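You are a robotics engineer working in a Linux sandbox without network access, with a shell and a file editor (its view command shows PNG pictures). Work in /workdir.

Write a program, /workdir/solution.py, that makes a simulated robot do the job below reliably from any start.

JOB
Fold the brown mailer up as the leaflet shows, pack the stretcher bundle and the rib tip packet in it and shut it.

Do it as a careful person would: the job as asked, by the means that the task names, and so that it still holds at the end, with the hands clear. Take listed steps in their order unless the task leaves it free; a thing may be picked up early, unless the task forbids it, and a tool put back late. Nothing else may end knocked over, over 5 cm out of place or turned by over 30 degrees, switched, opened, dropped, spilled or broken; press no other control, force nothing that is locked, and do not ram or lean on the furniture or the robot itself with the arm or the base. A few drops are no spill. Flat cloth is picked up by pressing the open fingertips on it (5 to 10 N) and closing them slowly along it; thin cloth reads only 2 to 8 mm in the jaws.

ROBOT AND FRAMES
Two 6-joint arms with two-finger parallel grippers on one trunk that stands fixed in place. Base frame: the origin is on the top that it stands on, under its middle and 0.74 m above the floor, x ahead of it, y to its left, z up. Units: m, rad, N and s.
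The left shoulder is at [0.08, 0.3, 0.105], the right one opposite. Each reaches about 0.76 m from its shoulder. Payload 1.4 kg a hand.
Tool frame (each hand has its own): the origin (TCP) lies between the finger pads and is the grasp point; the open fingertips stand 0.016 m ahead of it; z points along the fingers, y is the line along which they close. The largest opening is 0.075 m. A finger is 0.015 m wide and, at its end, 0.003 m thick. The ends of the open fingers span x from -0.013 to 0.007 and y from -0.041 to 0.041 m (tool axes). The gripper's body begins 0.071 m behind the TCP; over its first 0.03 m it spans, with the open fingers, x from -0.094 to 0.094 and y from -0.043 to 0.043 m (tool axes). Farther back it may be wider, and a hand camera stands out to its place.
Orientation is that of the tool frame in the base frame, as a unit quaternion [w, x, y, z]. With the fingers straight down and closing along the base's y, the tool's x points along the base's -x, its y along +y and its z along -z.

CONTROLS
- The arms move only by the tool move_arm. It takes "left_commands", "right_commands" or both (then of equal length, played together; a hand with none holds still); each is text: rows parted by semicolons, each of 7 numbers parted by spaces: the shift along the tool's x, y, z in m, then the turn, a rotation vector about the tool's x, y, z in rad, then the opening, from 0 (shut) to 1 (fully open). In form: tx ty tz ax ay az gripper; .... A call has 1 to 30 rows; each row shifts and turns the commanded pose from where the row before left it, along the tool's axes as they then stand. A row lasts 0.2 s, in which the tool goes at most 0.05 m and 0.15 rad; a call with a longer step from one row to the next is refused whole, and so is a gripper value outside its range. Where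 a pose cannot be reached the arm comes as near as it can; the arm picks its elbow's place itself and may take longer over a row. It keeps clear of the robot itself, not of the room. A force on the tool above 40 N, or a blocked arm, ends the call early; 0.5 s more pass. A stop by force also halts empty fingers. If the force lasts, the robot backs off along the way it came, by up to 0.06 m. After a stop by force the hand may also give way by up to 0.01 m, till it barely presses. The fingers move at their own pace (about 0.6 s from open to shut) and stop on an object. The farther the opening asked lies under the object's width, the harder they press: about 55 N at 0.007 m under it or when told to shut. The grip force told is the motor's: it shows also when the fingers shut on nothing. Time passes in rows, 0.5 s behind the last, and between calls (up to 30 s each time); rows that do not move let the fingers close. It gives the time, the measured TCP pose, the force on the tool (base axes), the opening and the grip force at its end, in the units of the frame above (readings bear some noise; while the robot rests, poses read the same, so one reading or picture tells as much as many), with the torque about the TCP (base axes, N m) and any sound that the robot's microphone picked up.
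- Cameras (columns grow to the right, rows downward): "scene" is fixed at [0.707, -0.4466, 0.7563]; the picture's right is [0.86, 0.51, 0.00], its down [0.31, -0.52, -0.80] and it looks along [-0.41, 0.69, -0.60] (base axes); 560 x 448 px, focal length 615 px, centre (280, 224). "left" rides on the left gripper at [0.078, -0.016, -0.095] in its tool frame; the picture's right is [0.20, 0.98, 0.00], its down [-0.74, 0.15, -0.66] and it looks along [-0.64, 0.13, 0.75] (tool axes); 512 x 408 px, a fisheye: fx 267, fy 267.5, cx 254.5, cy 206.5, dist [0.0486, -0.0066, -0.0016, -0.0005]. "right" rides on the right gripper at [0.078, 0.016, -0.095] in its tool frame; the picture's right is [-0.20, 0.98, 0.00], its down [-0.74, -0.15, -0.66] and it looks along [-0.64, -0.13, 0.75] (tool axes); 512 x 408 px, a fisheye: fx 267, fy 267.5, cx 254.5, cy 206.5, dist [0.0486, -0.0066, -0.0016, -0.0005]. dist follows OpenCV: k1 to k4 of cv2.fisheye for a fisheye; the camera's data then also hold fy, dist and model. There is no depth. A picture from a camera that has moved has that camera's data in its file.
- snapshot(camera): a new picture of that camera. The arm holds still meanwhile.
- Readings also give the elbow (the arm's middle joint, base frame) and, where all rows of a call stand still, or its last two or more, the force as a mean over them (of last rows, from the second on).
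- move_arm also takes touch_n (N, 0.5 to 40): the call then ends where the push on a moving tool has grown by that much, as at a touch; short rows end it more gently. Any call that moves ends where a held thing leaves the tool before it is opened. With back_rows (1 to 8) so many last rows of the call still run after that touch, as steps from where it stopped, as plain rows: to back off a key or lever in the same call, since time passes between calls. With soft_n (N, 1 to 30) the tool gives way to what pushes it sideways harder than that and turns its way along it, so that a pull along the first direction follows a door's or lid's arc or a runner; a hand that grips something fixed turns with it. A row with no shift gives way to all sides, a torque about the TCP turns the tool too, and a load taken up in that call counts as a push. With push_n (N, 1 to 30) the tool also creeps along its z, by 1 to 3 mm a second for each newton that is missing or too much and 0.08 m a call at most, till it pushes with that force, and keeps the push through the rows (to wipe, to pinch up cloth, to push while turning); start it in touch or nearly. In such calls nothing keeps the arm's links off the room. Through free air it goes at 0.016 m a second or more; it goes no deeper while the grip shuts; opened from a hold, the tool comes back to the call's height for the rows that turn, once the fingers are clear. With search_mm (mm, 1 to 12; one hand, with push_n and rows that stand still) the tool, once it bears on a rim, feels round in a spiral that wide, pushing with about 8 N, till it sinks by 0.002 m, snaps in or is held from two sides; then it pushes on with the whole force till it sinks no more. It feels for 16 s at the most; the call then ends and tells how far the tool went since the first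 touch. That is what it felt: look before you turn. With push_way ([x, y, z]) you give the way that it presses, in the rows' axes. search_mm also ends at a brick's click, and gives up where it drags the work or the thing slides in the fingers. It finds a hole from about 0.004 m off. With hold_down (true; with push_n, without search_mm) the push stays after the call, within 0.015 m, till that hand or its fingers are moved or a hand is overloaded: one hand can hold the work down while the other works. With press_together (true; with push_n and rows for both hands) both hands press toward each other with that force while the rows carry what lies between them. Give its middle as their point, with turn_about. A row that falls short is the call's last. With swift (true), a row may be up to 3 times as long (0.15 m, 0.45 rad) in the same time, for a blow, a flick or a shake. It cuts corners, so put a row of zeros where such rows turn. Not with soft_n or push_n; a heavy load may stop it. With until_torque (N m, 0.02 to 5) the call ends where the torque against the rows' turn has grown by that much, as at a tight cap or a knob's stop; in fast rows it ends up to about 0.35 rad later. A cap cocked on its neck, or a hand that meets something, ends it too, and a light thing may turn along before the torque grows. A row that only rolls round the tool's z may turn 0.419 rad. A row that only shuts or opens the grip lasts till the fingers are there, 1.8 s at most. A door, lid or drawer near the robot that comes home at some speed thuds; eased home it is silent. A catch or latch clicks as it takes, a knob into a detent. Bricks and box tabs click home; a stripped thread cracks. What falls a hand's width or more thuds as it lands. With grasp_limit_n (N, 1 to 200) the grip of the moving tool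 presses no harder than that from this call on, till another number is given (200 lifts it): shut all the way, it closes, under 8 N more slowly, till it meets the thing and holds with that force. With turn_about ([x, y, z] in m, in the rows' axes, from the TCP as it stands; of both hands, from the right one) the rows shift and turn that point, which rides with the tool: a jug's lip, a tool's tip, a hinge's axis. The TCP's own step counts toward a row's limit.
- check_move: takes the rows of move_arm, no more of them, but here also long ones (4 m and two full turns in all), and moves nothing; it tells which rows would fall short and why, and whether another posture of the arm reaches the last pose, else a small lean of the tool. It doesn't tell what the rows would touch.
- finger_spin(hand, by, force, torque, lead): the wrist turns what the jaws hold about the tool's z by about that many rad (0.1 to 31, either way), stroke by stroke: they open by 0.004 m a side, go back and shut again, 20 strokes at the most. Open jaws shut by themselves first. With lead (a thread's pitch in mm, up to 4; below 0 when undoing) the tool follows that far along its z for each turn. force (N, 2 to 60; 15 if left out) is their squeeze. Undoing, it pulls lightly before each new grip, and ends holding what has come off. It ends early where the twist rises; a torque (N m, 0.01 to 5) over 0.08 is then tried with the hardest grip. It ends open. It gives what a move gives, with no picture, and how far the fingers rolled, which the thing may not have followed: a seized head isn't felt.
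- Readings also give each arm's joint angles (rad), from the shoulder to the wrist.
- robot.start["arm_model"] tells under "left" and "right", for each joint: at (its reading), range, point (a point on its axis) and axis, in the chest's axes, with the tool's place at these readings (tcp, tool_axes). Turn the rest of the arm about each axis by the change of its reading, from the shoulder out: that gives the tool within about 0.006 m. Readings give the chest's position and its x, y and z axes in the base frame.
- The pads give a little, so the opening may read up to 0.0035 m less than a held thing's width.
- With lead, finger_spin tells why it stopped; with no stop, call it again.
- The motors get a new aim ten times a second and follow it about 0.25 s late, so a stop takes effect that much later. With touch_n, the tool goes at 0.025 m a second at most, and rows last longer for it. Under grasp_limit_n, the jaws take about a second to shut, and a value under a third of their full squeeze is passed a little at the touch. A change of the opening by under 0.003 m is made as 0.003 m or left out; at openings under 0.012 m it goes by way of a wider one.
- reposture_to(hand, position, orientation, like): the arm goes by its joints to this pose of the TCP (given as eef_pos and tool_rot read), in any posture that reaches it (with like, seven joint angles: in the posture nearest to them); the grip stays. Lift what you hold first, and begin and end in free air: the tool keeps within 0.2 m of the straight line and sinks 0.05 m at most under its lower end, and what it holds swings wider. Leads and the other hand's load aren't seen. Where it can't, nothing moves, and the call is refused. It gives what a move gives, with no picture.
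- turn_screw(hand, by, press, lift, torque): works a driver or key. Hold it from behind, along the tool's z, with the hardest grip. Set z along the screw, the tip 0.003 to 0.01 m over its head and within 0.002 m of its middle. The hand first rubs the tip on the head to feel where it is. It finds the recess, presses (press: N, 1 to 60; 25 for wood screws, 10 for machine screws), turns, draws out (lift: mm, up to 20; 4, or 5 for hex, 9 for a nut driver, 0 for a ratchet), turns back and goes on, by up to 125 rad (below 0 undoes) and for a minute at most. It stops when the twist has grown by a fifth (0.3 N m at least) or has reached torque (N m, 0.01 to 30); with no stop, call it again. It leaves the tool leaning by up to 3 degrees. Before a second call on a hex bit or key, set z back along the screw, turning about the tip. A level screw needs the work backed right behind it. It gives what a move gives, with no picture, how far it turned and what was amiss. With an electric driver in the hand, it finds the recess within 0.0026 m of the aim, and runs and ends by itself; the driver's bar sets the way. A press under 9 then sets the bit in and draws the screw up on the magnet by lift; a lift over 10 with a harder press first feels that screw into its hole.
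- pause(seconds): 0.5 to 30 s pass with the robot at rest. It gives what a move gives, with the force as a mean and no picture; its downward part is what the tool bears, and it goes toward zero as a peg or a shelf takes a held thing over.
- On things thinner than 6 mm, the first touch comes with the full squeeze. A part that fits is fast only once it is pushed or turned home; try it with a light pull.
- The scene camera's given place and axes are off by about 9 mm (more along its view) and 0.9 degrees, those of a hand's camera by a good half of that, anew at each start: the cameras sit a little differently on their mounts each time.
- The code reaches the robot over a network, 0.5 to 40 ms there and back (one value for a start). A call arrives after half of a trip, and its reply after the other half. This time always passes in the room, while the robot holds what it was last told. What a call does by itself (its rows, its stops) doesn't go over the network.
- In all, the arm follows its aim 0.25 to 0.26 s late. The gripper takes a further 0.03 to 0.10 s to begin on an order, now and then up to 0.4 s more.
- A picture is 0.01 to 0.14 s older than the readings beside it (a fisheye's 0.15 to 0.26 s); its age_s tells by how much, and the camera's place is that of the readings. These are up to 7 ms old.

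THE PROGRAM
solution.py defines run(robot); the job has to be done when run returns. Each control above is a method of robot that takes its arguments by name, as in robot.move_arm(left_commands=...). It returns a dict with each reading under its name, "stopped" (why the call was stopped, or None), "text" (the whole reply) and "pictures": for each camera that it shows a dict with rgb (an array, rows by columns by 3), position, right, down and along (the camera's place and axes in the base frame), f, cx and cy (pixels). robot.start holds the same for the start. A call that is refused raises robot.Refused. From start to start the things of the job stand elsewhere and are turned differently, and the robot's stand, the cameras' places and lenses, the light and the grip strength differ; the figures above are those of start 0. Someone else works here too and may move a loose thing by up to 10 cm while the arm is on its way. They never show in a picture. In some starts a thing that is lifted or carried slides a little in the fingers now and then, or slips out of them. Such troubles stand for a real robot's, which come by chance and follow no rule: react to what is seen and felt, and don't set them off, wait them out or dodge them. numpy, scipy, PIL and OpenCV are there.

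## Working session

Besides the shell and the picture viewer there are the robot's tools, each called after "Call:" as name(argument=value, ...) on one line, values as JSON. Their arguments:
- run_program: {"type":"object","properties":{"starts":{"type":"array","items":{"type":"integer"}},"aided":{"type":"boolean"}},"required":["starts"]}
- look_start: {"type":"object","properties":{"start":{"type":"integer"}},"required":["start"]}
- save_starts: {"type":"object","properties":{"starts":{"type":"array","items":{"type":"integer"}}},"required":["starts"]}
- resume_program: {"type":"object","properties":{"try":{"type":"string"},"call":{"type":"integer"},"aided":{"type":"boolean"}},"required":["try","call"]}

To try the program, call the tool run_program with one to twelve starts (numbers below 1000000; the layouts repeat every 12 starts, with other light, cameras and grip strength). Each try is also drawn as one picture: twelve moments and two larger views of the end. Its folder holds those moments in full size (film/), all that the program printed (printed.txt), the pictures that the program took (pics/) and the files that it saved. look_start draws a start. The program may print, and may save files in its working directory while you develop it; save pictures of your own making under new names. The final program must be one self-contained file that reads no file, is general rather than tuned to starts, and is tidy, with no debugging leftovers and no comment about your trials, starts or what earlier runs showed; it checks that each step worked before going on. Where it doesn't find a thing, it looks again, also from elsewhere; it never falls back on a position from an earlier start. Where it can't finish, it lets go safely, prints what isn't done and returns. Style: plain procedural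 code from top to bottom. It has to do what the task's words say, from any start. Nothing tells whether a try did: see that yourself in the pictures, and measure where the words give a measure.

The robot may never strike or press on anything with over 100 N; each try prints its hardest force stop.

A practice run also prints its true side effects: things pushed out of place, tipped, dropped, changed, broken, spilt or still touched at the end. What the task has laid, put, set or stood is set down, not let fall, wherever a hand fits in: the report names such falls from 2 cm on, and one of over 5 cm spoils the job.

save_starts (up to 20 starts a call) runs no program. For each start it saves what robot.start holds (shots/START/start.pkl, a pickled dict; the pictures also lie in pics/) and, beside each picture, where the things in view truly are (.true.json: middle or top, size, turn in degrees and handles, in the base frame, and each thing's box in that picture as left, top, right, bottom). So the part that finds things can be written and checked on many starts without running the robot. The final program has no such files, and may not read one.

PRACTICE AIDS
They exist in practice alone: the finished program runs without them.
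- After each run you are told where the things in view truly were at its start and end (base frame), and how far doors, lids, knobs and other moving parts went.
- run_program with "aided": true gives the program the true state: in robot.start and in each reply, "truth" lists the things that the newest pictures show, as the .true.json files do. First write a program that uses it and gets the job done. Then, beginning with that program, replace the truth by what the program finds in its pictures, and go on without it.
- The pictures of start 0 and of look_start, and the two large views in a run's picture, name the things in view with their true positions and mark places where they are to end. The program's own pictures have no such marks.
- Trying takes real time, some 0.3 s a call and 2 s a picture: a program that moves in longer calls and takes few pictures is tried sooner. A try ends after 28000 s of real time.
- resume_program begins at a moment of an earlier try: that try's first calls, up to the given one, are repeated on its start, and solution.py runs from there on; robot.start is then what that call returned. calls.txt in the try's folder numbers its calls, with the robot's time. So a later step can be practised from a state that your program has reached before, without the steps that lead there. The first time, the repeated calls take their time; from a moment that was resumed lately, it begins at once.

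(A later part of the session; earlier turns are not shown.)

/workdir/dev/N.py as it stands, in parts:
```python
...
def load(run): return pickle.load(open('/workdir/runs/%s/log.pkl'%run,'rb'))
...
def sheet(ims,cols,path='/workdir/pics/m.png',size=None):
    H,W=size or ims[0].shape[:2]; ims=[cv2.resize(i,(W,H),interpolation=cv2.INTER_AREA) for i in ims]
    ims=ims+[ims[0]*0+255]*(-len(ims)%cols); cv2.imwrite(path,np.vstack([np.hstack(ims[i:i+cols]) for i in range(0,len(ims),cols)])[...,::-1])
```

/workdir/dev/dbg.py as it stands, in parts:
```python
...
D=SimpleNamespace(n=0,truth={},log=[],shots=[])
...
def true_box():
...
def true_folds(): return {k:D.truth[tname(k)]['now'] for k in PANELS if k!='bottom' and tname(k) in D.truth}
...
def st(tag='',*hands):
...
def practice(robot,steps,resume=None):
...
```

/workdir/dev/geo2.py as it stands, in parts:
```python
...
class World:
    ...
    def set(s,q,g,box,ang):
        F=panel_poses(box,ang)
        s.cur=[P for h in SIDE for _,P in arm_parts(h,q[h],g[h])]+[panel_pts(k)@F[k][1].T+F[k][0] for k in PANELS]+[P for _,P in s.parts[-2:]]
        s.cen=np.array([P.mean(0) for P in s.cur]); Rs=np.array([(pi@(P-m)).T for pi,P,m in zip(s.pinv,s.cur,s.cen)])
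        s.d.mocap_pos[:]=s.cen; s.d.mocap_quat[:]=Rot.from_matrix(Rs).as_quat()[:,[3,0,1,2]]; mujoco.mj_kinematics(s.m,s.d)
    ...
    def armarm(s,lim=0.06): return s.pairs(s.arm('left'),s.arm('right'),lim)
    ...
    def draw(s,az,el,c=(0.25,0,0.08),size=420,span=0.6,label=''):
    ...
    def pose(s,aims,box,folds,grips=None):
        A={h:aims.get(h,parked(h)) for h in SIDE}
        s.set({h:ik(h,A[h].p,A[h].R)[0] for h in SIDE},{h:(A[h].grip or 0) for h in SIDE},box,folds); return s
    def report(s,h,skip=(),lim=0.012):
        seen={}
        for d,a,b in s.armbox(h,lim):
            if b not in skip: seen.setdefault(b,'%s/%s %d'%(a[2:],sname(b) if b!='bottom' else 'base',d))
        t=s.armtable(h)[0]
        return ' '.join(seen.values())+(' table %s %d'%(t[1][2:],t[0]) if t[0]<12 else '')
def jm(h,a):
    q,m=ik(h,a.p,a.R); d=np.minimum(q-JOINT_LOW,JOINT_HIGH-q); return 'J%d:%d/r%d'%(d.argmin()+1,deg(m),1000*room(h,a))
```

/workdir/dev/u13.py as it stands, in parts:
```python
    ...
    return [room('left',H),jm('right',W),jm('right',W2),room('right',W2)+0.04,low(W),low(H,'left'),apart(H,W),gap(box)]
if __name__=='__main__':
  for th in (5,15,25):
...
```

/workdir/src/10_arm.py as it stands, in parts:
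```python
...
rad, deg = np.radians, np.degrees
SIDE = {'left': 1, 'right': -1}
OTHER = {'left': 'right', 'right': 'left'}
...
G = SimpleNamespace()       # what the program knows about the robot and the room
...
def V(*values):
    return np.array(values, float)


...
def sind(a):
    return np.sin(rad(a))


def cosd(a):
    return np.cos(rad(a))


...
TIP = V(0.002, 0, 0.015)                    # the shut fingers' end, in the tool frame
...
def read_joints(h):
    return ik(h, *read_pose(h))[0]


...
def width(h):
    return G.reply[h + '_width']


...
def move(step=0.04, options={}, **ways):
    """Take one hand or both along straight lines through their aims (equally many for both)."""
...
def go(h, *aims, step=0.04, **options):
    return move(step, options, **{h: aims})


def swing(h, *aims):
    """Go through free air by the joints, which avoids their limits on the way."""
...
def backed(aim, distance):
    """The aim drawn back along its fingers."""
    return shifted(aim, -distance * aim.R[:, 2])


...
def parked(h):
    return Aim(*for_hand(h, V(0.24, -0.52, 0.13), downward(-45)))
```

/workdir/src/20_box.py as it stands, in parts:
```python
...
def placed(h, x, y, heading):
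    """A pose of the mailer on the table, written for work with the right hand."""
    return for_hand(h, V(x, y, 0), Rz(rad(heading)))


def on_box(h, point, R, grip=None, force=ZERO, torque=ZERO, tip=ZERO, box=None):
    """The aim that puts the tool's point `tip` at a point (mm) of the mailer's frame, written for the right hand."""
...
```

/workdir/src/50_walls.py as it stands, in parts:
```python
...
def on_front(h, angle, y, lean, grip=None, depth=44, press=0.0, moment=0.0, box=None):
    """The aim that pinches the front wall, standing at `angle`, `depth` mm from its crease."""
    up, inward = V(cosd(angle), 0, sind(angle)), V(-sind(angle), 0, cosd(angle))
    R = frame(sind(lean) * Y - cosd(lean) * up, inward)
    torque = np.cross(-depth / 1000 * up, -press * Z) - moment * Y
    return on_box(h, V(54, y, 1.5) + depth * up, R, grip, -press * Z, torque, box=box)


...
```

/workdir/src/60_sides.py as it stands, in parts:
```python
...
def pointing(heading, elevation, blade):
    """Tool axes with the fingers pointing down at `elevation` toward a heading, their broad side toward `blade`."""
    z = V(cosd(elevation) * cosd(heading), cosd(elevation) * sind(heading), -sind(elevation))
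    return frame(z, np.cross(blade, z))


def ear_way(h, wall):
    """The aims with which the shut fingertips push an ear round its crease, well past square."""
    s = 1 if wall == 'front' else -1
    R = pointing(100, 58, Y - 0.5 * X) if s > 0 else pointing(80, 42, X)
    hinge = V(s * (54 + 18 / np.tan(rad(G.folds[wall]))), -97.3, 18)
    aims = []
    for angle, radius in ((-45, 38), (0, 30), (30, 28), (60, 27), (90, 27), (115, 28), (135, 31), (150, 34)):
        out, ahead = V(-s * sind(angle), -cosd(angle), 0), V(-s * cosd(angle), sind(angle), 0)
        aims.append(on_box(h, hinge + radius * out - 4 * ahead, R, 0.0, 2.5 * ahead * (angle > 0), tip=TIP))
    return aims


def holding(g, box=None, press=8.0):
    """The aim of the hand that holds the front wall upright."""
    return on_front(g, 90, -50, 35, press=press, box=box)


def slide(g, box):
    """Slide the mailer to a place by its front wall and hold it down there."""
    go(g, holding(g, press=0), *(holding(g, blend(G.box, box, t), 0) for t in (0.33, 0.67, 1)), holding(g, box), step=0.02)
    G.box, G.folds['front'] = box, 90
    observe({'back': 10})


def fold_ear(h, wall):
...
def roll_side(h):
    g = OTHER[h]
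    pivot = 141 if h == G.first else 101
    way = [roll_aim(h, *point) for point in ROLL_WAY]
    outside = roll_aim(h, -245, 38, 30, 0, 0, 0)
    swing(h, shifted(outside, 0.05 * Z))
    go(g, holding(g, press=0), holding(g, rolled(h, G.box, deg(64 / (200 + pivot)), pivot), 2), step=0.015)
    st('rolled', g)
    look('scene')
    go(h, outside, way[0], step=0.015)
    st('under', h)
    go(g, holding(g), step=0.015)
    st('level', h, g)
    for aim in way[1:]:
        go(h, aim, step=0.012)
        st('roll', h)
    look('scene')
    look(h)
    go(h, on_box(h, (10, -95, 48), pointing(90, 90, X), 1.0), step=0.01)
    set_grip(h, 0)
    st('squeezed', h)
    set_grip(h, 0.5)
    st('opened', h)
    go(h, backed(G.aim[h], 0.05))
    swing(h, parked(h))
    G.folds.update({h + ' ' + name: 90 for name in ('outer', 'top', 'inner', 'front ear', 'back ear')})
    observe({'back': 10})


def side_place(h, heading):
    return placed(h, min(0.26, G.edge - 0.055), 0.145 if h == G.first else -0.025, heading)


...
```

Call:
resume_program(try="021_start5", call=107, aided=true)

```text
start 5: the program ran to its end; ended at 358 s after 63 calls; force stops 0; side effects: spares box front is still touched; picture: runs/024_start5/film.png
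truly, at the start (base frame, m): brown mailer middle [0.166, 0.118, 0.002], turned 87.0 degrees; stretcher bundle middle [0.071, 0.634, 0.018], turned 77.0 degrees; brown mailer inside top [0.162, 0.118, 0.003], turned 87.0 degrees; rib tip packet middle [0.034, 0.496, 0.019], turned -12.0 degrees; brown mailer right front ear middle [0.258, 0.234, 0.002], turned to -0.0 degrees (shut 90.0, open 0.0); brown mailer right inner wall middle [0.178, 0.319, 0.002], turned to 0.0 degrees (shut 90.0, open 0.0); brown mailer right wall top middle [0.176, 0.285, 0.002], turned to 0.0 degrees (shut 90.0, open 0.0); brown mailer right outer wall middle [0.174, 0.25, 0.002], turned to -0.0 degrees (shut 90.0, open 0.0); brown mailer front wall middle [0.251, 0.113, 0.002], turned to 0.0 degrees (shut 90.0, open 0.0); brown mailer right back ear middle [0.09, 0.244, 0.002], turned to 0.0 degrees (shut 90.0, open 0.0); brown mailer left inner wall middle [0.154, -0.084, 0.002], turned to 0.0 degrees (shut 90.0, open 0.0); brown mailer left front ear middle [0.243, -0.008, 0.002], turned to -0.0 degrees (shut 90.0, open 0.0); brown mailer left wall top middle [0.156, -0.049, 0.002], turned to 0.0 degrees (shut 90.0, open 0.0); brown mailer back wall middle [0.081, 0.123, 0.002], turned to -0.0 degrees (shut 90.0, open 0.0); brown mailer left outer wall middle [0.158, -0.015, 0.002], turned to -0.0 degrees (shut 90.0, open 0.0); brown mailer right lid wing middle [0.004, 0.24, 0.002], turned to 0.0 degrees (shut 90.0, open 0.0)
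truly, at the end (base frame, m): brown mailer middle [0.279, 0.157, 0.002], turned 101.0 degrees; stretcher bundle middle [0.071, 0.634, 0.018], turned 77.0 degrees; brown mailer inside top [0.275, 0.156, 0.004], turned 101.0 degrees; rib tip packet middle [0.034, 0.496, 0.019], turned -12.0 degrees; brown mailer front wall middle [0.332, 0.167, 0.032], turned to 92.3 degrees (shut 90.0, open 0.0); brown mailer left front ear middle [0.33, 0.06, 0.03], turned to 72.8 degrees (shut 90.0, open 0.0); brown mailer right front ear middle [0.311, 0.286, 0.032], turned to -6.2 degrees (shut 90.0, open 0.0); brown mailer left back ear middle [0.24, 0.025, 0.032], turned to 0.1 degrees (shut 90.0, open 0.0); brown mailer left outer wall middle [0.305, 0.027, 0.002], turned to -0.0 degrees (shut 90.0, open 0.0); brown mailer left lid wing middle [0.21, 0.028, 0.112], turned to 0.5 degrees (shut 90.0, open 0.0); brown mailer right outer wall middle [0.254, 0.287, 0.003], turned to 0.8 degrees (shut 90.0, open 0.0); brown mailer left wall top middle [0.311, -0.007, 0.003], turned to 27.9 degrees (shut 90.0, open 0.0); brown mailer left inner wall middle [0.318, -0.037, 0.019], turned to -0.7 degrees (shut 90.0, open 0.0); brown mailer back wall middle [0.216, 0.144, 0.034], turned to 68.2 degrees (shut 90.0, open 0.0); brown mailer right wall top middle [0.247, 0.321, 0.004], turned to 1.2 degrees (shut 90.0, open 0.0); brown mailer right back ear middle [0.192, 0.263, 0.033], turned to -1.1 degrees (shut 90.0, open 0.0)
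truly, parts that move: brown mailer right front ear turns from 90 (shut) to 0 (open) degrees: -0 at the start, -10.1 to -0 on the way, -6.2 at the end; brown mailer right inner wall turns from 90 (shut) to 0 (open) degrees: 0 at the start, 0 to 5.4 on the way, 1.1 at the end; brown mailer right wall top turns from 90 (shut) to 0 (open) degrees: 0 at the start, 0 to 6.4 on the way, 1.2 at the end; brown mailer right outer wall turns from 90 (shut) to 0 (open) degrees: -0 at the start, -0 to 10.9 on the way, 0.8 at the end; brown mailer front wall turns from 90 (shut) to 0 (open) degrees: 0 at the start, 0 to 93.2 on the way, 92.3 at the end; brown mailer right back ear turns from 90 (shut) to 0 (open) degrees: 0 at the start, -1.3 to 4 on the way, -1.1 at the end; brown mailer left inner wall turns from 90 (shut) to 0 (open) degrees: 0 at the start, -0.7 to 13 on the way, -0.7 at the end; brown mailer left front ear turns from 90 (shut) to 0 (open) degrees: -0 at the start, -6.2 to 142.5 on the way, 72.8 at the end
iw=13 | r tip [  10 -204   35] err [ 4 -4 -3] 1deg w0.0 | l tip [50 46 35] err [-2  3  1] 1deg w2.4
157 roll box 267,162,0 th 11 pitch 2 roll 1 |fw=92 bw=68 Lfe=-6 Llw=15? Rfe=72 Row=2 Rwt=55 Riw=12 | r tip [   7 -186   59] err [ 0 -5 -9] 1deg w0.0
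158 roll box 267,162,2 th 11 pitch 2 roll 1 |fw=93 bw=68 Lfe=-6 Llw=15? Rfe=72 Rwt=28 | r tip [   4 -156   85] err [-2  1 -1] 2deg w0.0
159 roll box 267,162,2 th 11 pitch 2 roll 1 |fw=93 bw=68 Lfe=-6 Llw=15? Rfe=72 Rwt=28 | r tip [   1 -125   97] err [-4  3 -1] 2deg w0.0
160 roll box 267,162,2 th 11 pitch 2 roll 1 |fw=93 bw=68 Lfe=-6 Llw=15? Rfe=72 Rwt=28 | r tip [  3 -94 109] err [-2  5  7] 3deg w0.0
161 roll box 267,162,2 th 11 pitch 2 roll 1 |fw=93 bw=68 Lfe=-6 Llw=15? Rfe=72 Rwt=28 | r tip [  6 -65  98] err [ 1 11  4] 3deg w0.0
162 roll box 267,162,2 th 11 pitch 2 roll 1 |fw=93 bw=68 Lfe=-6 Llw=15? Rfe=72 Rwt=28 | r tip [  8 -92  82] err [ 2 11  0] 3deg w74.9
163 roll box 267,162,2 th 11 pitch 2 roll 1 |fw=93 bw=68 Lfe=-6 Llw=15? Rfe=72 Rwt=28 | r tip [  8 -95  59] err [ 2 -3 -7] 1deg w74.9
164 roll box 267,161,2 th 11 pitch 2 roll 1 |fw=93 bw=68 Lfe=-6 Llw=15? Rfe=72 Rwt=28 | r tip [   4 -105   22] err [ -3 -11 -14] 4deg w74.9
168 squeezed box 268,160,0 th 11 pitch 2 roll -0 |fw=92 bw=68 Lfe=-6 Llw=15? Rfe=90 Rwt=28 | r tip [  5 -94  26] err [ 0 -1 -7] 1deg w2.1
169 opened box 268,160,0 th 11 pitch 2 roll 1 |fw=92 bw=68 Lfe=-6 Llw=15? Rfe=73 Rwt=28 | r tip [  5 -94  27] err [ 0 -2 -7] 1deg w37.1
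  ! 170 right hand out of reach, approached as far as the arm can row 2 (row 2: joint 4 at its end (1 is at the shoulder); short by 0.006 m and 0.0 rad)
ractice
    D.tag=getattr(step,'__name__',''); step()
                                       ~~~~^^
  File "solution.py", line 1072, in side
    def side(): roll_side(G.first)
                ~~~~~~~~~^^^^^^^^^
  File "solution.py", line 983, in roll_side
    go(h, backed(G.aim[h], 0.05))
    ~~^^^^^^^^^^^^^^^^^^^^^^^^^^^
  File "solution.py", line 245, in go
    return move(step, options, **{h: aims})
  File "solution.py", line 241, in move
    return play(tracks, **options)
  File "solution.py", line 226, in play
    raise Failed('a move ended early: %s' % trouble)
<run_path>.Failed: a move ended early: row 2 (row 2: joint 4 at its end (1 is at the shoulder); short by 0.006 m and 0.0 rad)

170 FAILED box 268,160,0 th 11 pitch 2 roll 1 |fw=92 bw=68 Lfe=-6 Llw=15? Rfe=73 Rwt=28 | l tip [50 47 34] err [-1  2  1] 0deg w2.4 | r tip [  4 -94  79] err [0 0 0] 0deg w37.1
```

```bash
cd /workdir; tail -n +9 $(ls -d runs/* | tail -1)/printed.txt | head -24 | cut -c1-230
```

```text
119 down box 277,135,4 th 7 pitch 9 roll 2 |fw=91 bw=42 Lfe=-6 Lwt=6? Liw=5? Rfe=-6 Rbe=3 Rlw=3 | r tip [ -86 -113   30] err [-1  5 10] 2deg w2.1 | l tip [52 -3 33] err [ 5  9 -2] 2deg w2.4
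123 alone box 275,132,0 th 7 |fw=80 bw=52 Lfe=-6? Lwt=6? Rfe=-6 Rbe=2 Rlw=2 | r tip [ -82 -113   34] err [-3  3  3] 1deg w2.1
124 fold box 273,131,0 th 8 |fw=80 bw=97 Lfe=-6? Lwt=6? Rfe=-6 | r tip [ -52 -113   39] err [0 1 2] 1deg w2.1
126 fold box 274,130,4 th 8 pitch 9 roll 1 |fw=80 bw=142 l=-2 Lfe=-6? Lwt=6? Rfe=-6 Rbe=-13 Rlw=-8 | r tip [ -26 -110   22] err [2 2 8] 2deg w2.1
   see: err [-3  1  0] [0 0 1] Lfe-3 Lbe+5 Low+11 Lwt+5 Liw+4
133 == fold_back done box 270,132,0 th 9 |fw=80 bw=74 Lfe=-6 Rfe=-6?
136 front taken box 274,132,0 th 9 |fw=82 bw=73 Lfe=-6 Rfe=-6 | l tip [57 47 36] err [2 3 4] 1deg w2.4
   see: err [-2  3 -2] [1 0 0] 
138 == hold_first done box 252,137,2 th 9 |fw=93 bw=72 Lfe=-6 Rfe=-6
141 at ear box 252,137,2 th 9 |fw=93 bw=72 Lfe=-6 Rfe=-6 | r tip [  86 -119   26] err [3 2 8] 1deg w0.0
142 ear box 248,140,0 th 7 |fw=93 bw=71 Lfe=-6 Rfe=66 | r tip [  44 -113   19] err [10 -9 -2] 1deg w0.0
143 ear box 250,141,0 th 9 |fw=92 bw=70 Lfe=-6 Rfe=142 | r tip [ 42 -89  21] err [  7 -15   1] 3deg w0.0
   see: err [2 0 2] [-1  0  0] Rfe+12
145 == fe done box 250,141,0 th 9 |fw=92 bw=70 Lfe=-6 Rfe=73
147 at ear box 253,147,0 th 8 |fw=93 bw=55 Lfe=-6 Rfe=73 Rbe=-8 | r tip [-105 -136   23] err [-12  -8   5] 4deg w0.0
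148 ear box 263,159,0 th 9 |fw=93 bw=54 Lfe=-6 Rfe=73 Rbe=-8 | r tip [-104 -137   23] err [-51 -20   5] 13deg w0.0
149 ear box 268,168,0 th 6 |fw=93 bw=33 Lfe=-6 Rfe=73 Rbe=-4 | r tip [-114 -137   14] err [-53 -40  -4] 16deg w0.0
   see: err [0 0 0] [0 0 0] Rbe+85
151 == be done box 266,162,0 th 11 |fw=93 bw=69 Lfe=-6 Rfe=72
153 rolled box 267,162,22 th 12 pitch 0 roll -9 |fw=91 bw=69 Lfe=-6 Low=2 Lwt=5 Llw=15? Rfe=72 | l tip [53 48 35] err [-1  2  0] 2deg w2.4
155 under box 267,163,22 th 12 pitch 0 roll -8 |fw=91 bw=69 Lfe=-6 Low=2 Lwt=5 Llw=15? Rfe=72 Row=2 Rwt=2 Riw=2 | r tip [  10 -204  -13] err [ 3 -3 -1] 0deg w0.0
156 level box 268,162,0 th 12 |fw=92 bw=68 Lfe=-6 Llw=15? Rfe=72 Row=2 Rwt=29 Riw=13 | r tip [  10 -204   35] err [ 4 -4 -3] 1deg w0.0 | l tip [50 46 35] err [-2  3  1] 1deg w2.4
157 roll box 267,162,0 th 11 pitch 2 roll 1 |fw=92 bw=68 Lfe=-6 Llw=15? Rfe=72 Row=2 Rwt=55 Riw=12 | r tip [   7 -186   59] err [ 0 -5 -9] 1deg w0.0
158 roll box 267,162,2 th 11 pitch 2 roll 1 |fw=93 bw=68 Lfe=-6 Llw=15? Rfe=72 Rwt=28 | r tip [   4 -156   85] err [-2  1 -1] 2deg w0.0
```

```bash
cd /workdir/dev; cat > replay.py <<'E'
from geo2 import *
import sys
def replay(run,ns,views=((130,35),(90,5)),span=0.45,hands=SIDE):
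    d=load(run); S=d['shots'][-1]['state']; G.__dict__.update(S); w=World(); w.edge=G.edge; ims=[]
    for e in d['log']:
        if e['n'] in ns:
            G.reply=e['r']; D.truth=e['truth']; box=true_box()
            w.set({h:read_joints(h)+G.offset[h] for h in SIDE},{h:width(h)/0.075 for h in SIDE},box,true_folds())
            print(e['n'],' | '.join(h[0]+': '+w.report(h,lim=0.005) for h in hands))
            for v in views: ims.append(w.draw(*v,c=box[0]+V(-0.02,0,0.08),span=span,label=str(e['n']),size=380))
    if ims: sheet(ims,4)
if __name__=='__main__': replay(sys.argv[1],[int(a) for a in sys.argv[2:]])
E
python3 replay.py 024_start5 146 147
```

```text
146 l: f0+/fw -2 | r: 
147 l: sh/Llw -13 f0+/fw -4 | r: f0+/Rbe 0
```

View /workdir/pics/m.png

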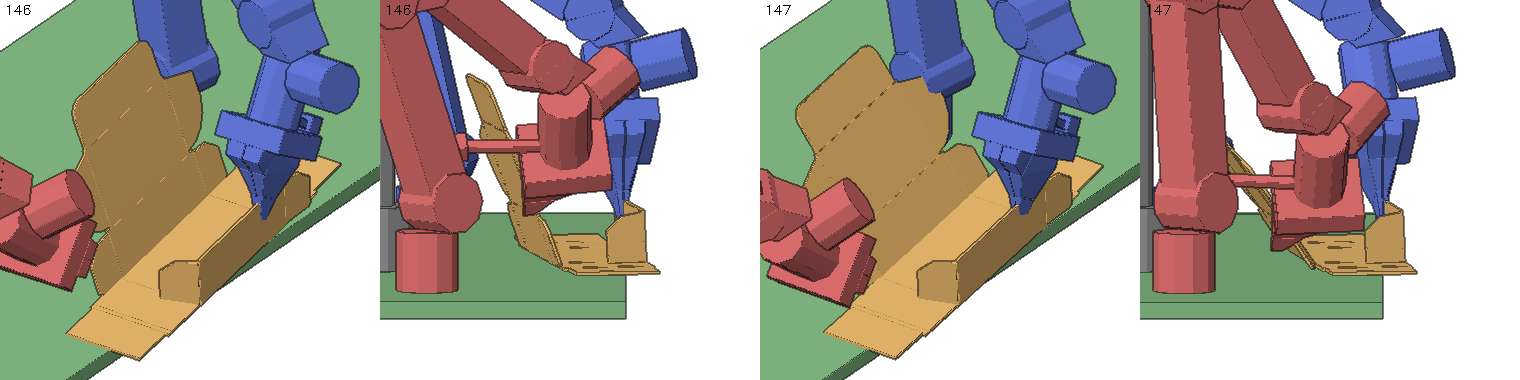

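```bash
cd /workdir; python3 - <<'E'
s=open('src/60_sides.py').read()
a=s.index('def ear_way'); b=s.index('def holding')
s=s[:a]+'''def ear_way(h, wall):
    """The aims with which the shut fingertips push an ear round its crease, well past square."""
    s = 1 if wall == 'front' else -1
    R = pointing(100, 58, Y - 0.5 * X) if s > 0 else pointing(85, 54, -Y + 0.15 * X)
    hinge = V(s * (54 + 18 / np.tan(rad(G.folds[wall]))), -97.3, 18)
    aims = []
    for angle, radius in ((-45, 42), (0, 31), (30, 29), (60, 28), (90, 28), (115, 29), (140, 33), (160, 38)):
        out, ahead = V(-s * sind(angle), -cosd(angle), 0), V(-s * cosd(angle), sind(angle), 0)
        push = np.interp(angle, (0, 30, 160), (0, 2, 4)) * ahead
        aims.append(on_box(h, hinge + radius * out - 4 * ahead, R, 0.0, push, tip=TIP))
    return aims


'''+s[b:]
s=s.replace("return on_front(g, 90, -50, 35, press=press, box=box)","return on_front(g, angle, -50, 35, press=press, box=box)").replace("def holding(g, box=None, press=8.0):","def holding(g, box=None, press=8.0, angle=80):").replace("G.box, G.folds['front'] = box, 90","G.box, G.folds['front'] = box, 80")
open('src/60_sides.py','w').write(s)
E
cat > dev/u15.py <<'E'
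from geo2 import *
w=World(); G.edge=w.edge=0.3; ims=[]
for h,y0,ths in (('right',0.145,(25,35,45)),('left',-0.025,(15,25,35))):
 for th in ths:
  g=OTHER[h]; G.box=placed(h,0.245,y0,th); G.folds={'front':80,'back':72,h+' front ear':85}; H=holding(g)._replace(grip=0.04); A=ear_way(h,'back'); w.pose({g:H},G.box,G.folds)
  print(h,th,'H',jm(g,H),w.report(g,('front',),0.03),'|',[jm(h,a) for a in (backed(A[0],0.07),A[0],A[4],A[7],backed(A[4],0.08))])
  if th==ths[1]:
    for k,a in enumerate([backed(A[0],0.04)]+A):
        F=dict(G.folds,**{h+' back ear':(0,0,0,30,60,90,115,140,160)[k]}); w.pose({h:a,g:H},G.box,F); print('    ',k,w.armarm()[:1],w.report(h,(),0.02))
        if h=='right' and k in(1,8): ims+= [w.draw(130,35,c=(0.23,0.05,0.08),span=0.45),w.draw(90+th,5,c=(0.23,0.05,0.08),span=0.45)]
sheet(ims,4)
E
cd dev; python3 u15.py
```

```text
right 25 H J3:39/r57 sh/Llw 21 f1+/Lfe 23 f0+/base 26 | ['J6:33/r115', 'J6:23/r101', 'J6:21/r93', 'J6:13/r59', 'J6:30/r134']
right 35 H J3:33/r24 f1+/Lfe 23 f0+/base 26 | ['J4:30/r131', 'J6:40/r158', 'J6:35/r155', 'J6:28/r123', 'J4:27/r119']
     0 [] 
     1 [] cam/Rlw 3 f1+/Rbe 16 cam/l 20
     2 [] f0+/Rbe -6 f0+/Row 13 cam/Rlw 18 f2+/Riw 18 f0+/Rwt 19
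     3 [] f1+/Rbe -2 f2-/Riw 0 f0+/Row 11 f0-/Rwt 18
     4 [] f0+/Rbe -2 f0-/base 0 f0+/Row 11 f2-/Riw 12
     5 [] f0+/Rbe -2 f0+/Row 11 f0+/base 12 f2-/Riw 12 plate/Rlw 15
     6 [] f0-/Rbe -3 f1-/Row 0 plate/Rlw 5 f0+/base 11 f2-/Riw 12
     7 [] plate/Rlw -4 f0-/Rbe -3 f0+/base 11 f2-/Riw 12 f0-/Row 14 f1-/bw 18 f2-/Rwt 18
     8 [] plate/Rlw -11 f0-/Rbe -2 f1-/bw 8 f1-/l 10 f0+/base 11 f2-/Riw 12 f2-/Rwt 14 f2-/Row 16
right 45 H J3:28/r-8 f1+/Lfe 23 f0+/base 26 | ['J4:17/r77', 'J4:34/r151', 'J4:31/r138', 'J4:38/r166', 'J4:12/r56']
left 15 H J3:54/r127 f1+/Rfe 23 f0+/base 26 | ['J4:17/r14', 'J3:24/r17', 'J3:33/r80', 'J3:29/r63', 'J4:23/r72']
left 25 H J3:47/r100 f1+/Rfe 23 f0+/base 26 | ['J4:15/r47', 'J4:35/r52', 'J4:40/r110', 'J3:39/r101', 'J4:18/r80']
     0 [] 
     1 [] cam/Llw 3 f1-/Lbe 16 cam/l 20
     2 [] f0-/Lbe -6 f0-/Low 13 cam/Llw 18 f2+/Liw 18 f0+/Lwt 19
     3 [] f1-/Lbe -2 f0+/Low 11 f2+/Liw 15 f0+/Lwt 18
     4 [] f0-/Lbe -2 f0+/Low 11 f2+/Liw 12 f0+/base 20
     5 [] f0+/Lbe -2 f0+/Low 11 f0+/base 12 f2+/Liw 12 plate/Llw 15
     6 [] f0+/Lbe -3 plate/Llw 5 f0+/base 11 f0+/Low 12 f2+/Liw 12
     7 [] plate/Llw -4 f0+/Lbe -3 f2-/Lwt 0 f0+/base 11 f2+/Liw 12 f0+/Low 14 f1+/bw 18
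     8 [] plate/Llw -11 f0+/Lbe -2 f2-/Low 0 f1+/bw 8 f1+/l 10 f0+/base 11 f2+/Liw 12 f2+/Lwt 14
left 35 H J3:42/r79 f1+/Rfe 23 f0+/base 26 | ['J4:11/r49', 'J4:29/r76', 'J4:32/r136', 'J4:38/r125', 'J4:12/r52']
```

View /workdir/pics/m.png

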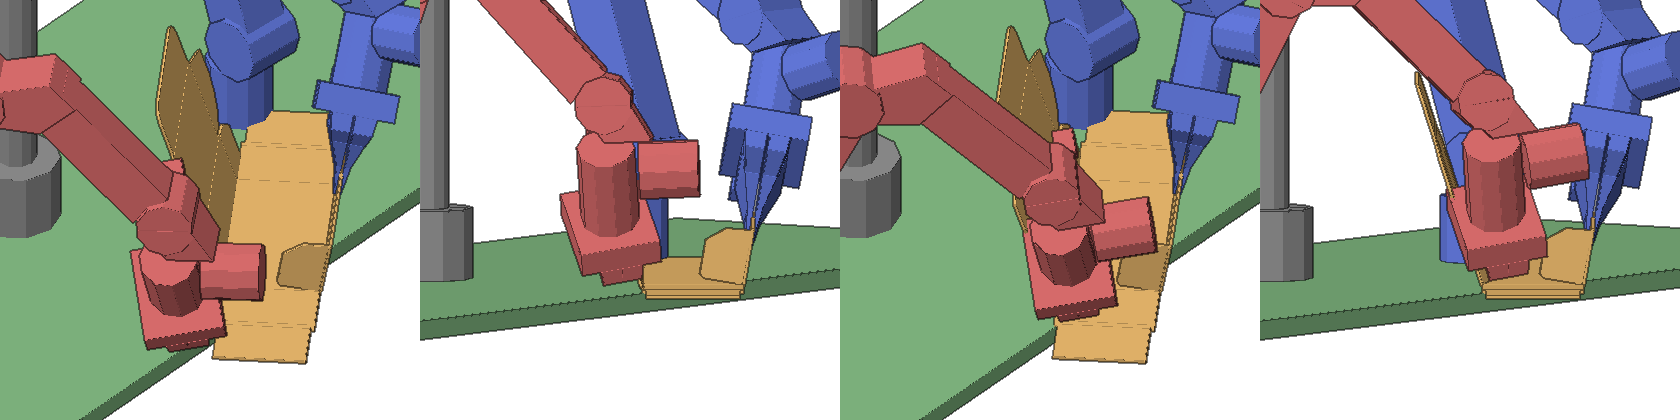

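```bash
cd /workdir; python3 - <<'E'
s=open('src/60_sides.py').read()
s=s.replace("    R = pointing(100, 58, Y - 0.5 * X) if s > 0 else pointing(85, 54, -Y + 0.15 * X)\n","")
s=s.replace("        push = np.interp(","        R = pointing(100, 58, Y - 0.5 * X) if s > 0 else pointing(np.interp(angle, (0, 140), (85, 104)), 54, -Y - 0.05 * X)\n        push = np.interp(")
s=s.replace('''    for aim in way[1:]:
        go(h, aim, step=0.012)
        st('roll', h)
''','''    for k, aim in enumerate(way[1:]):
        move(0.012, **{h: [aim], g: [holding(g, angle=np.interp(k, (2, 4), (76, 90)))]})
        st('roll', h)
''').replace("    go(g, holding(g), step=0.015)\n    st('level'","    go(g, holding(g, angle=76), step=0.015)\n    st('level'")
s=s.replace("    go(h, backed(G.aim[h], 0.05))\n    swing(h, parked(h))\n    G.folds.update","    go(h, on_box(h, (10, -100, 100), pointing(80, 70, X)))\n    swing(h, parked(h))\n    G.folds.update")
open('src/60_sides.py','w').write(s)
E
sed -i 's/(25,35,45)/(28,33,38)/; s/(15,25,35)/(20,25,30)/' dev/u15.py; cd dev; python3 u15.py | cut -c1-150 | head -13; cd ..
cat > dev/x1.py <<'E'
def fe(): slide(OTHER[G.first],side_place(G.first,15)); fold_ear(G.first,'front')
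def be(): slide(OTHER[G.first],side_place(G.first,33)); fold_ear(G.first,'back')
def side(): slide(OTHER[G.first],side_place(G.first,10)); roll_side(G.first)
def run(robot): practice(robot,[fe,be,side],'024_start5/s138')
E
dev/mk dev/x1.py
```

```text
right 28 H J3:38/r47 f1+/Lfe 23 f0+/base 26 sh/Llw 29 | ['J6:25/r109', 'J6:14/r63', 'J6:12/r52', 'J6:4/r19', 'J6:21/r93']
right 33 H J3:35/r31 f1+/Lfe 23 f0+/base 26 | ['J4:32/r143', 'J6:23/r101', 'J6:19/r83', 'J6:11/r51', 'J4:18/r81']
     0 [] 
     1 [] cam/Rlw 8 f1+/Rbe 15
     2 [] f0+/Rbe -7 f2+/Riw 0 f0+/Row 14 f0+/Rwt 19
     3 [] f0+/Rbe -2 f0+/Row 11 f2+/Riw 15 f0+/Rwt 18
     4 [] f0+/Rbe -2 f0+/Row 11 f2+/Riw 12 plate/Rlw 18 f0+/base 20
     5 [] f0+/Rbe -2 f0-/Row 0 f2+/Riw 11 f0+/base 12 plate/Rlw 16
     6 [] f0-/Rbe -3 f0-/Row 0 f0+/base 11 f2+/Riw 12 plate/Rlw 16
     7 [] f0-/Rbe -2 f0+/base 11 f2+/Riw 12 plate/Rlw 12 f0+/Row 15 f0-/bw 16 f2+/Rwt 18
     8 [] f0-/Rbe -1 f1-/bw 0 plate/Rlw 2 f0+/base 11 f2+/Riw 12 f2+/Rwt 14 f2+/Row 16 plate/l 19
right 38 H J3:32/r14 f1+/Lfe 23 f0+/base 26 | ['J4:27/r118', 'J6:31/r136', 'J6:25/r112', 'J6:18/r82', 'J4:11/r50']
left 20 H J3:51/r113 f1+/Rfe 23 f0+/base 26 | ['J4:16/r31', 'J3:28/r28', 'J4:36/r95', 'J6:27/r87', 'J4:14/r63']
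```

```bash
cd /workdir && ls && ls src dev && wc -l src/* && cat dev/x1.py && cat src/60_sides.py
```

```text
__pycache__
dev
pics
runs
shots
solution.py
src
start0
dev:
L.py
N.py
aid.py
body.py
calib.pkl
dbg.py
e1.py
e10.py
e11.py
e2.py
e3.py
e4.py
e5.py
e6.py
e7.py
e8.py
e9.py
geo.py
geo2.py
hinge.py
lib0.py
mk
mk.sh
mont.py
probe_rows.pkl
r2.py
r3.py
r4.py
r5.py
r6.py
r7.py
r8.py
rect.py
replay.py
s1.py
s2.py
s3.py
s4.py
t1.py
t2.py
t3.py
t4.py
t5.py
t6.py
t7.py
u1.py
u10.py
u11.py
u12.py
u13.py
u14.py
u15.py
u16.py
u2.py
u3.py
u4.py
u5.py
u6.py
u7.py
u8.py
u9.py
vis0.py
vis1.py
x1.py
x2.py

src:
10_arm.py
20_box.py
30_see.py
40_start.py
50_walls.py
60_sides.py
  289 src/10_arm.py
   93 src/20_box.py
  214 src/30_see.py
  119 src/40_start.py
  188 src/50_walls.py
   94 src/60_sides.py
  997 total
def fe(): slide(OTHER[G.first],side_place(G.first,15)); fold_ear(G.first,'front')
def be(): slide(OTHER[G.first],side_place(G.first,33)); fold_ear(G.first,'back')
def side(): slide(OTHER[G.first],side_place(G.first,10)); roll_side(G.first)
def run(robot): practice(robot,[fe,be,side],'024_start5/s138')
# ---------------------------------------------------------------- the side walls

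def pointing(heading, elevation, blade):
    """Tool axes with the fingers pointing down at `elevation` toward a heading, their broad side toward `blade`."""
    z = V(cosd(elevation) * cosd(heading), cosd(elevation) * sind(heading), -sind(elevation))
    return frame(z, np.cross(blade, z))


def ear_way(h, wall):
    """The aims with which the shut fingertips push an ear round its crease, well past square."""
    s = 1 if wall == 'front' else -1
    hinge = V(s * (54 + 18 / np.tan(rad(G.folds[wall]))), -97.3, 18)
    aims = []
    for angle, radius in ((-45, 42), (0, 31), (30, 29), (60, 28), (90, 28), (115, 29), (140, 33), (160, 38)):
        out, ahead = V(-s * sind(angle), -cosd(angle), 0), V(-s * cosd(angle), sind(angle), 0)
        R = pointing(100, 58, Y - 0.5 * X) if s > 0 else pointing(np.interp(angle, (0, 140), (85, 104)), 54, -Y - 0.05 * X)
        push = np.interp(angle, (0, 30, 160), (0, 2, 4)) * ahead
        aims.append(on_box(h, hinge + radius * out - 4 * ahead, R, 0.0, push, tip=TIP))
    return aims


def holding(g, box=None, press=8.0, angle=80):
    """The aim of the hand that holds the front wall upright."""
    return on_front(g, angle, -50, 35, press=press, box=box)


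def slide(g, box):
    """Slide the mailer to a place by its front wall and hold it down there."""
    go(g, holding(g, press=0), *(holding(g, blend(G.box, box, t), 0) for t in (0.33, 0.67, 1)), holding(g, box), step=0.02)
    G.box, G.folds['front'] = box, 80
    observe({'back': 10})


def fold_ear(h, wall):
    way = ear_way(h, wall)
    swing(h, backed(way[0], 0.08))
    go(h, way[0], step=0.02)
    st('at ear', h)
    go(h, *way[1:5], step=0.01)
    st('ear', h)
    go(h, *way[5:], step=0.01)
    st('ear', h)
    go(h, way[5], way[4]._replace(force=ZERO), backed(way[4]._replace(force=ZERO), 0.08), step=0.015)
    G.folds[h + ' ' + wall + ' ear'] = 85
    observe({h + ' ' + wall + ' ear': 15, 'back': 10})


# The inner fingertip's way round a side flap: y, z (mm), the fingers' elevation, the opening and the push (y, z; N).
ROLL_WAY = ((-200, 38, 30, 0, 0, 0), (-182, 66, 30, 0, 1, 1), (-158, 86, 32, 0, 1.5, 1), (-130, 98, 38, 0, 2, 0.5),
            (-100, 102, 52, 0, 2.5, 0), (-78, 95, 72, 0, 3, -1), (-68, 86, 85, 1, 2.5, -2), (-56, 66, 90, 1, 0, -4),
            (-58, 36, 90, 1, -2, -4))


def roll_aim(h, y, z, elevation, grip, *push):
    return on_box(h, (10, y, z), pointing(85, elevation, X), grip, V(0, *push), tip=TIP + 0.0375 * grip * Y)


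def roll_side(h):
    g = OTHER[h]
    pivot = 141 if h == G.first else 101
    way = [roll_aim(h, *point) for point in ROLL_WAY]
    outside = roll_aim(h, -245, 38, 30, 0, 0, 0)
    swing(h, shifted(outside, 0.05 * Z))
    go(g, holding(g, press=0), holding(g, rolled(h, G.box, deg(64 / (200 + pivot)), pivot), 2), step=0.015)
    st('rolled', g)
    look('scene')
    go(h, outside, way[0], step=0.015)
    st('under', h)
    go(g, holding(g, angle=76), step=0.015)
    st('level', h, g)
    for k, aim in enumerate(way[1:]):
        move(0.012, **{h: [aim], g: [holding(g, angle=np.interp(k, (2, 4), (76, 90)))]})
        st('roll', h)
    look('scene')
    look(h)
    go(h, on_box(h, (10, -95, 48), pointing(90, 90, X), 1.0), step=0.01)
    set_grip(h, 0)
    st('squeezed', h)
    set_grip(h, 0.5)
    st('opened', h)
    go(h, on_box(h, (10, -100, 100), pointing(80, 70, X)))
    swing(h, parked(h))
    G.folds.update({h + ' ' + name: 90 for name in ('outer', 'top', 'inner', 'front ear', 'back ear')})
    observe({'back': 10})


def side_place(h, heading):
    return placed(h, min(0.26, G.edge - 0.055), 0.145 if h == G.first else -0.025, heading)


def hold_first():
    g = OTHER[G.first]
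    take_front(g, -50, 35)
    slide(g, side_place(G.first, 10))
```

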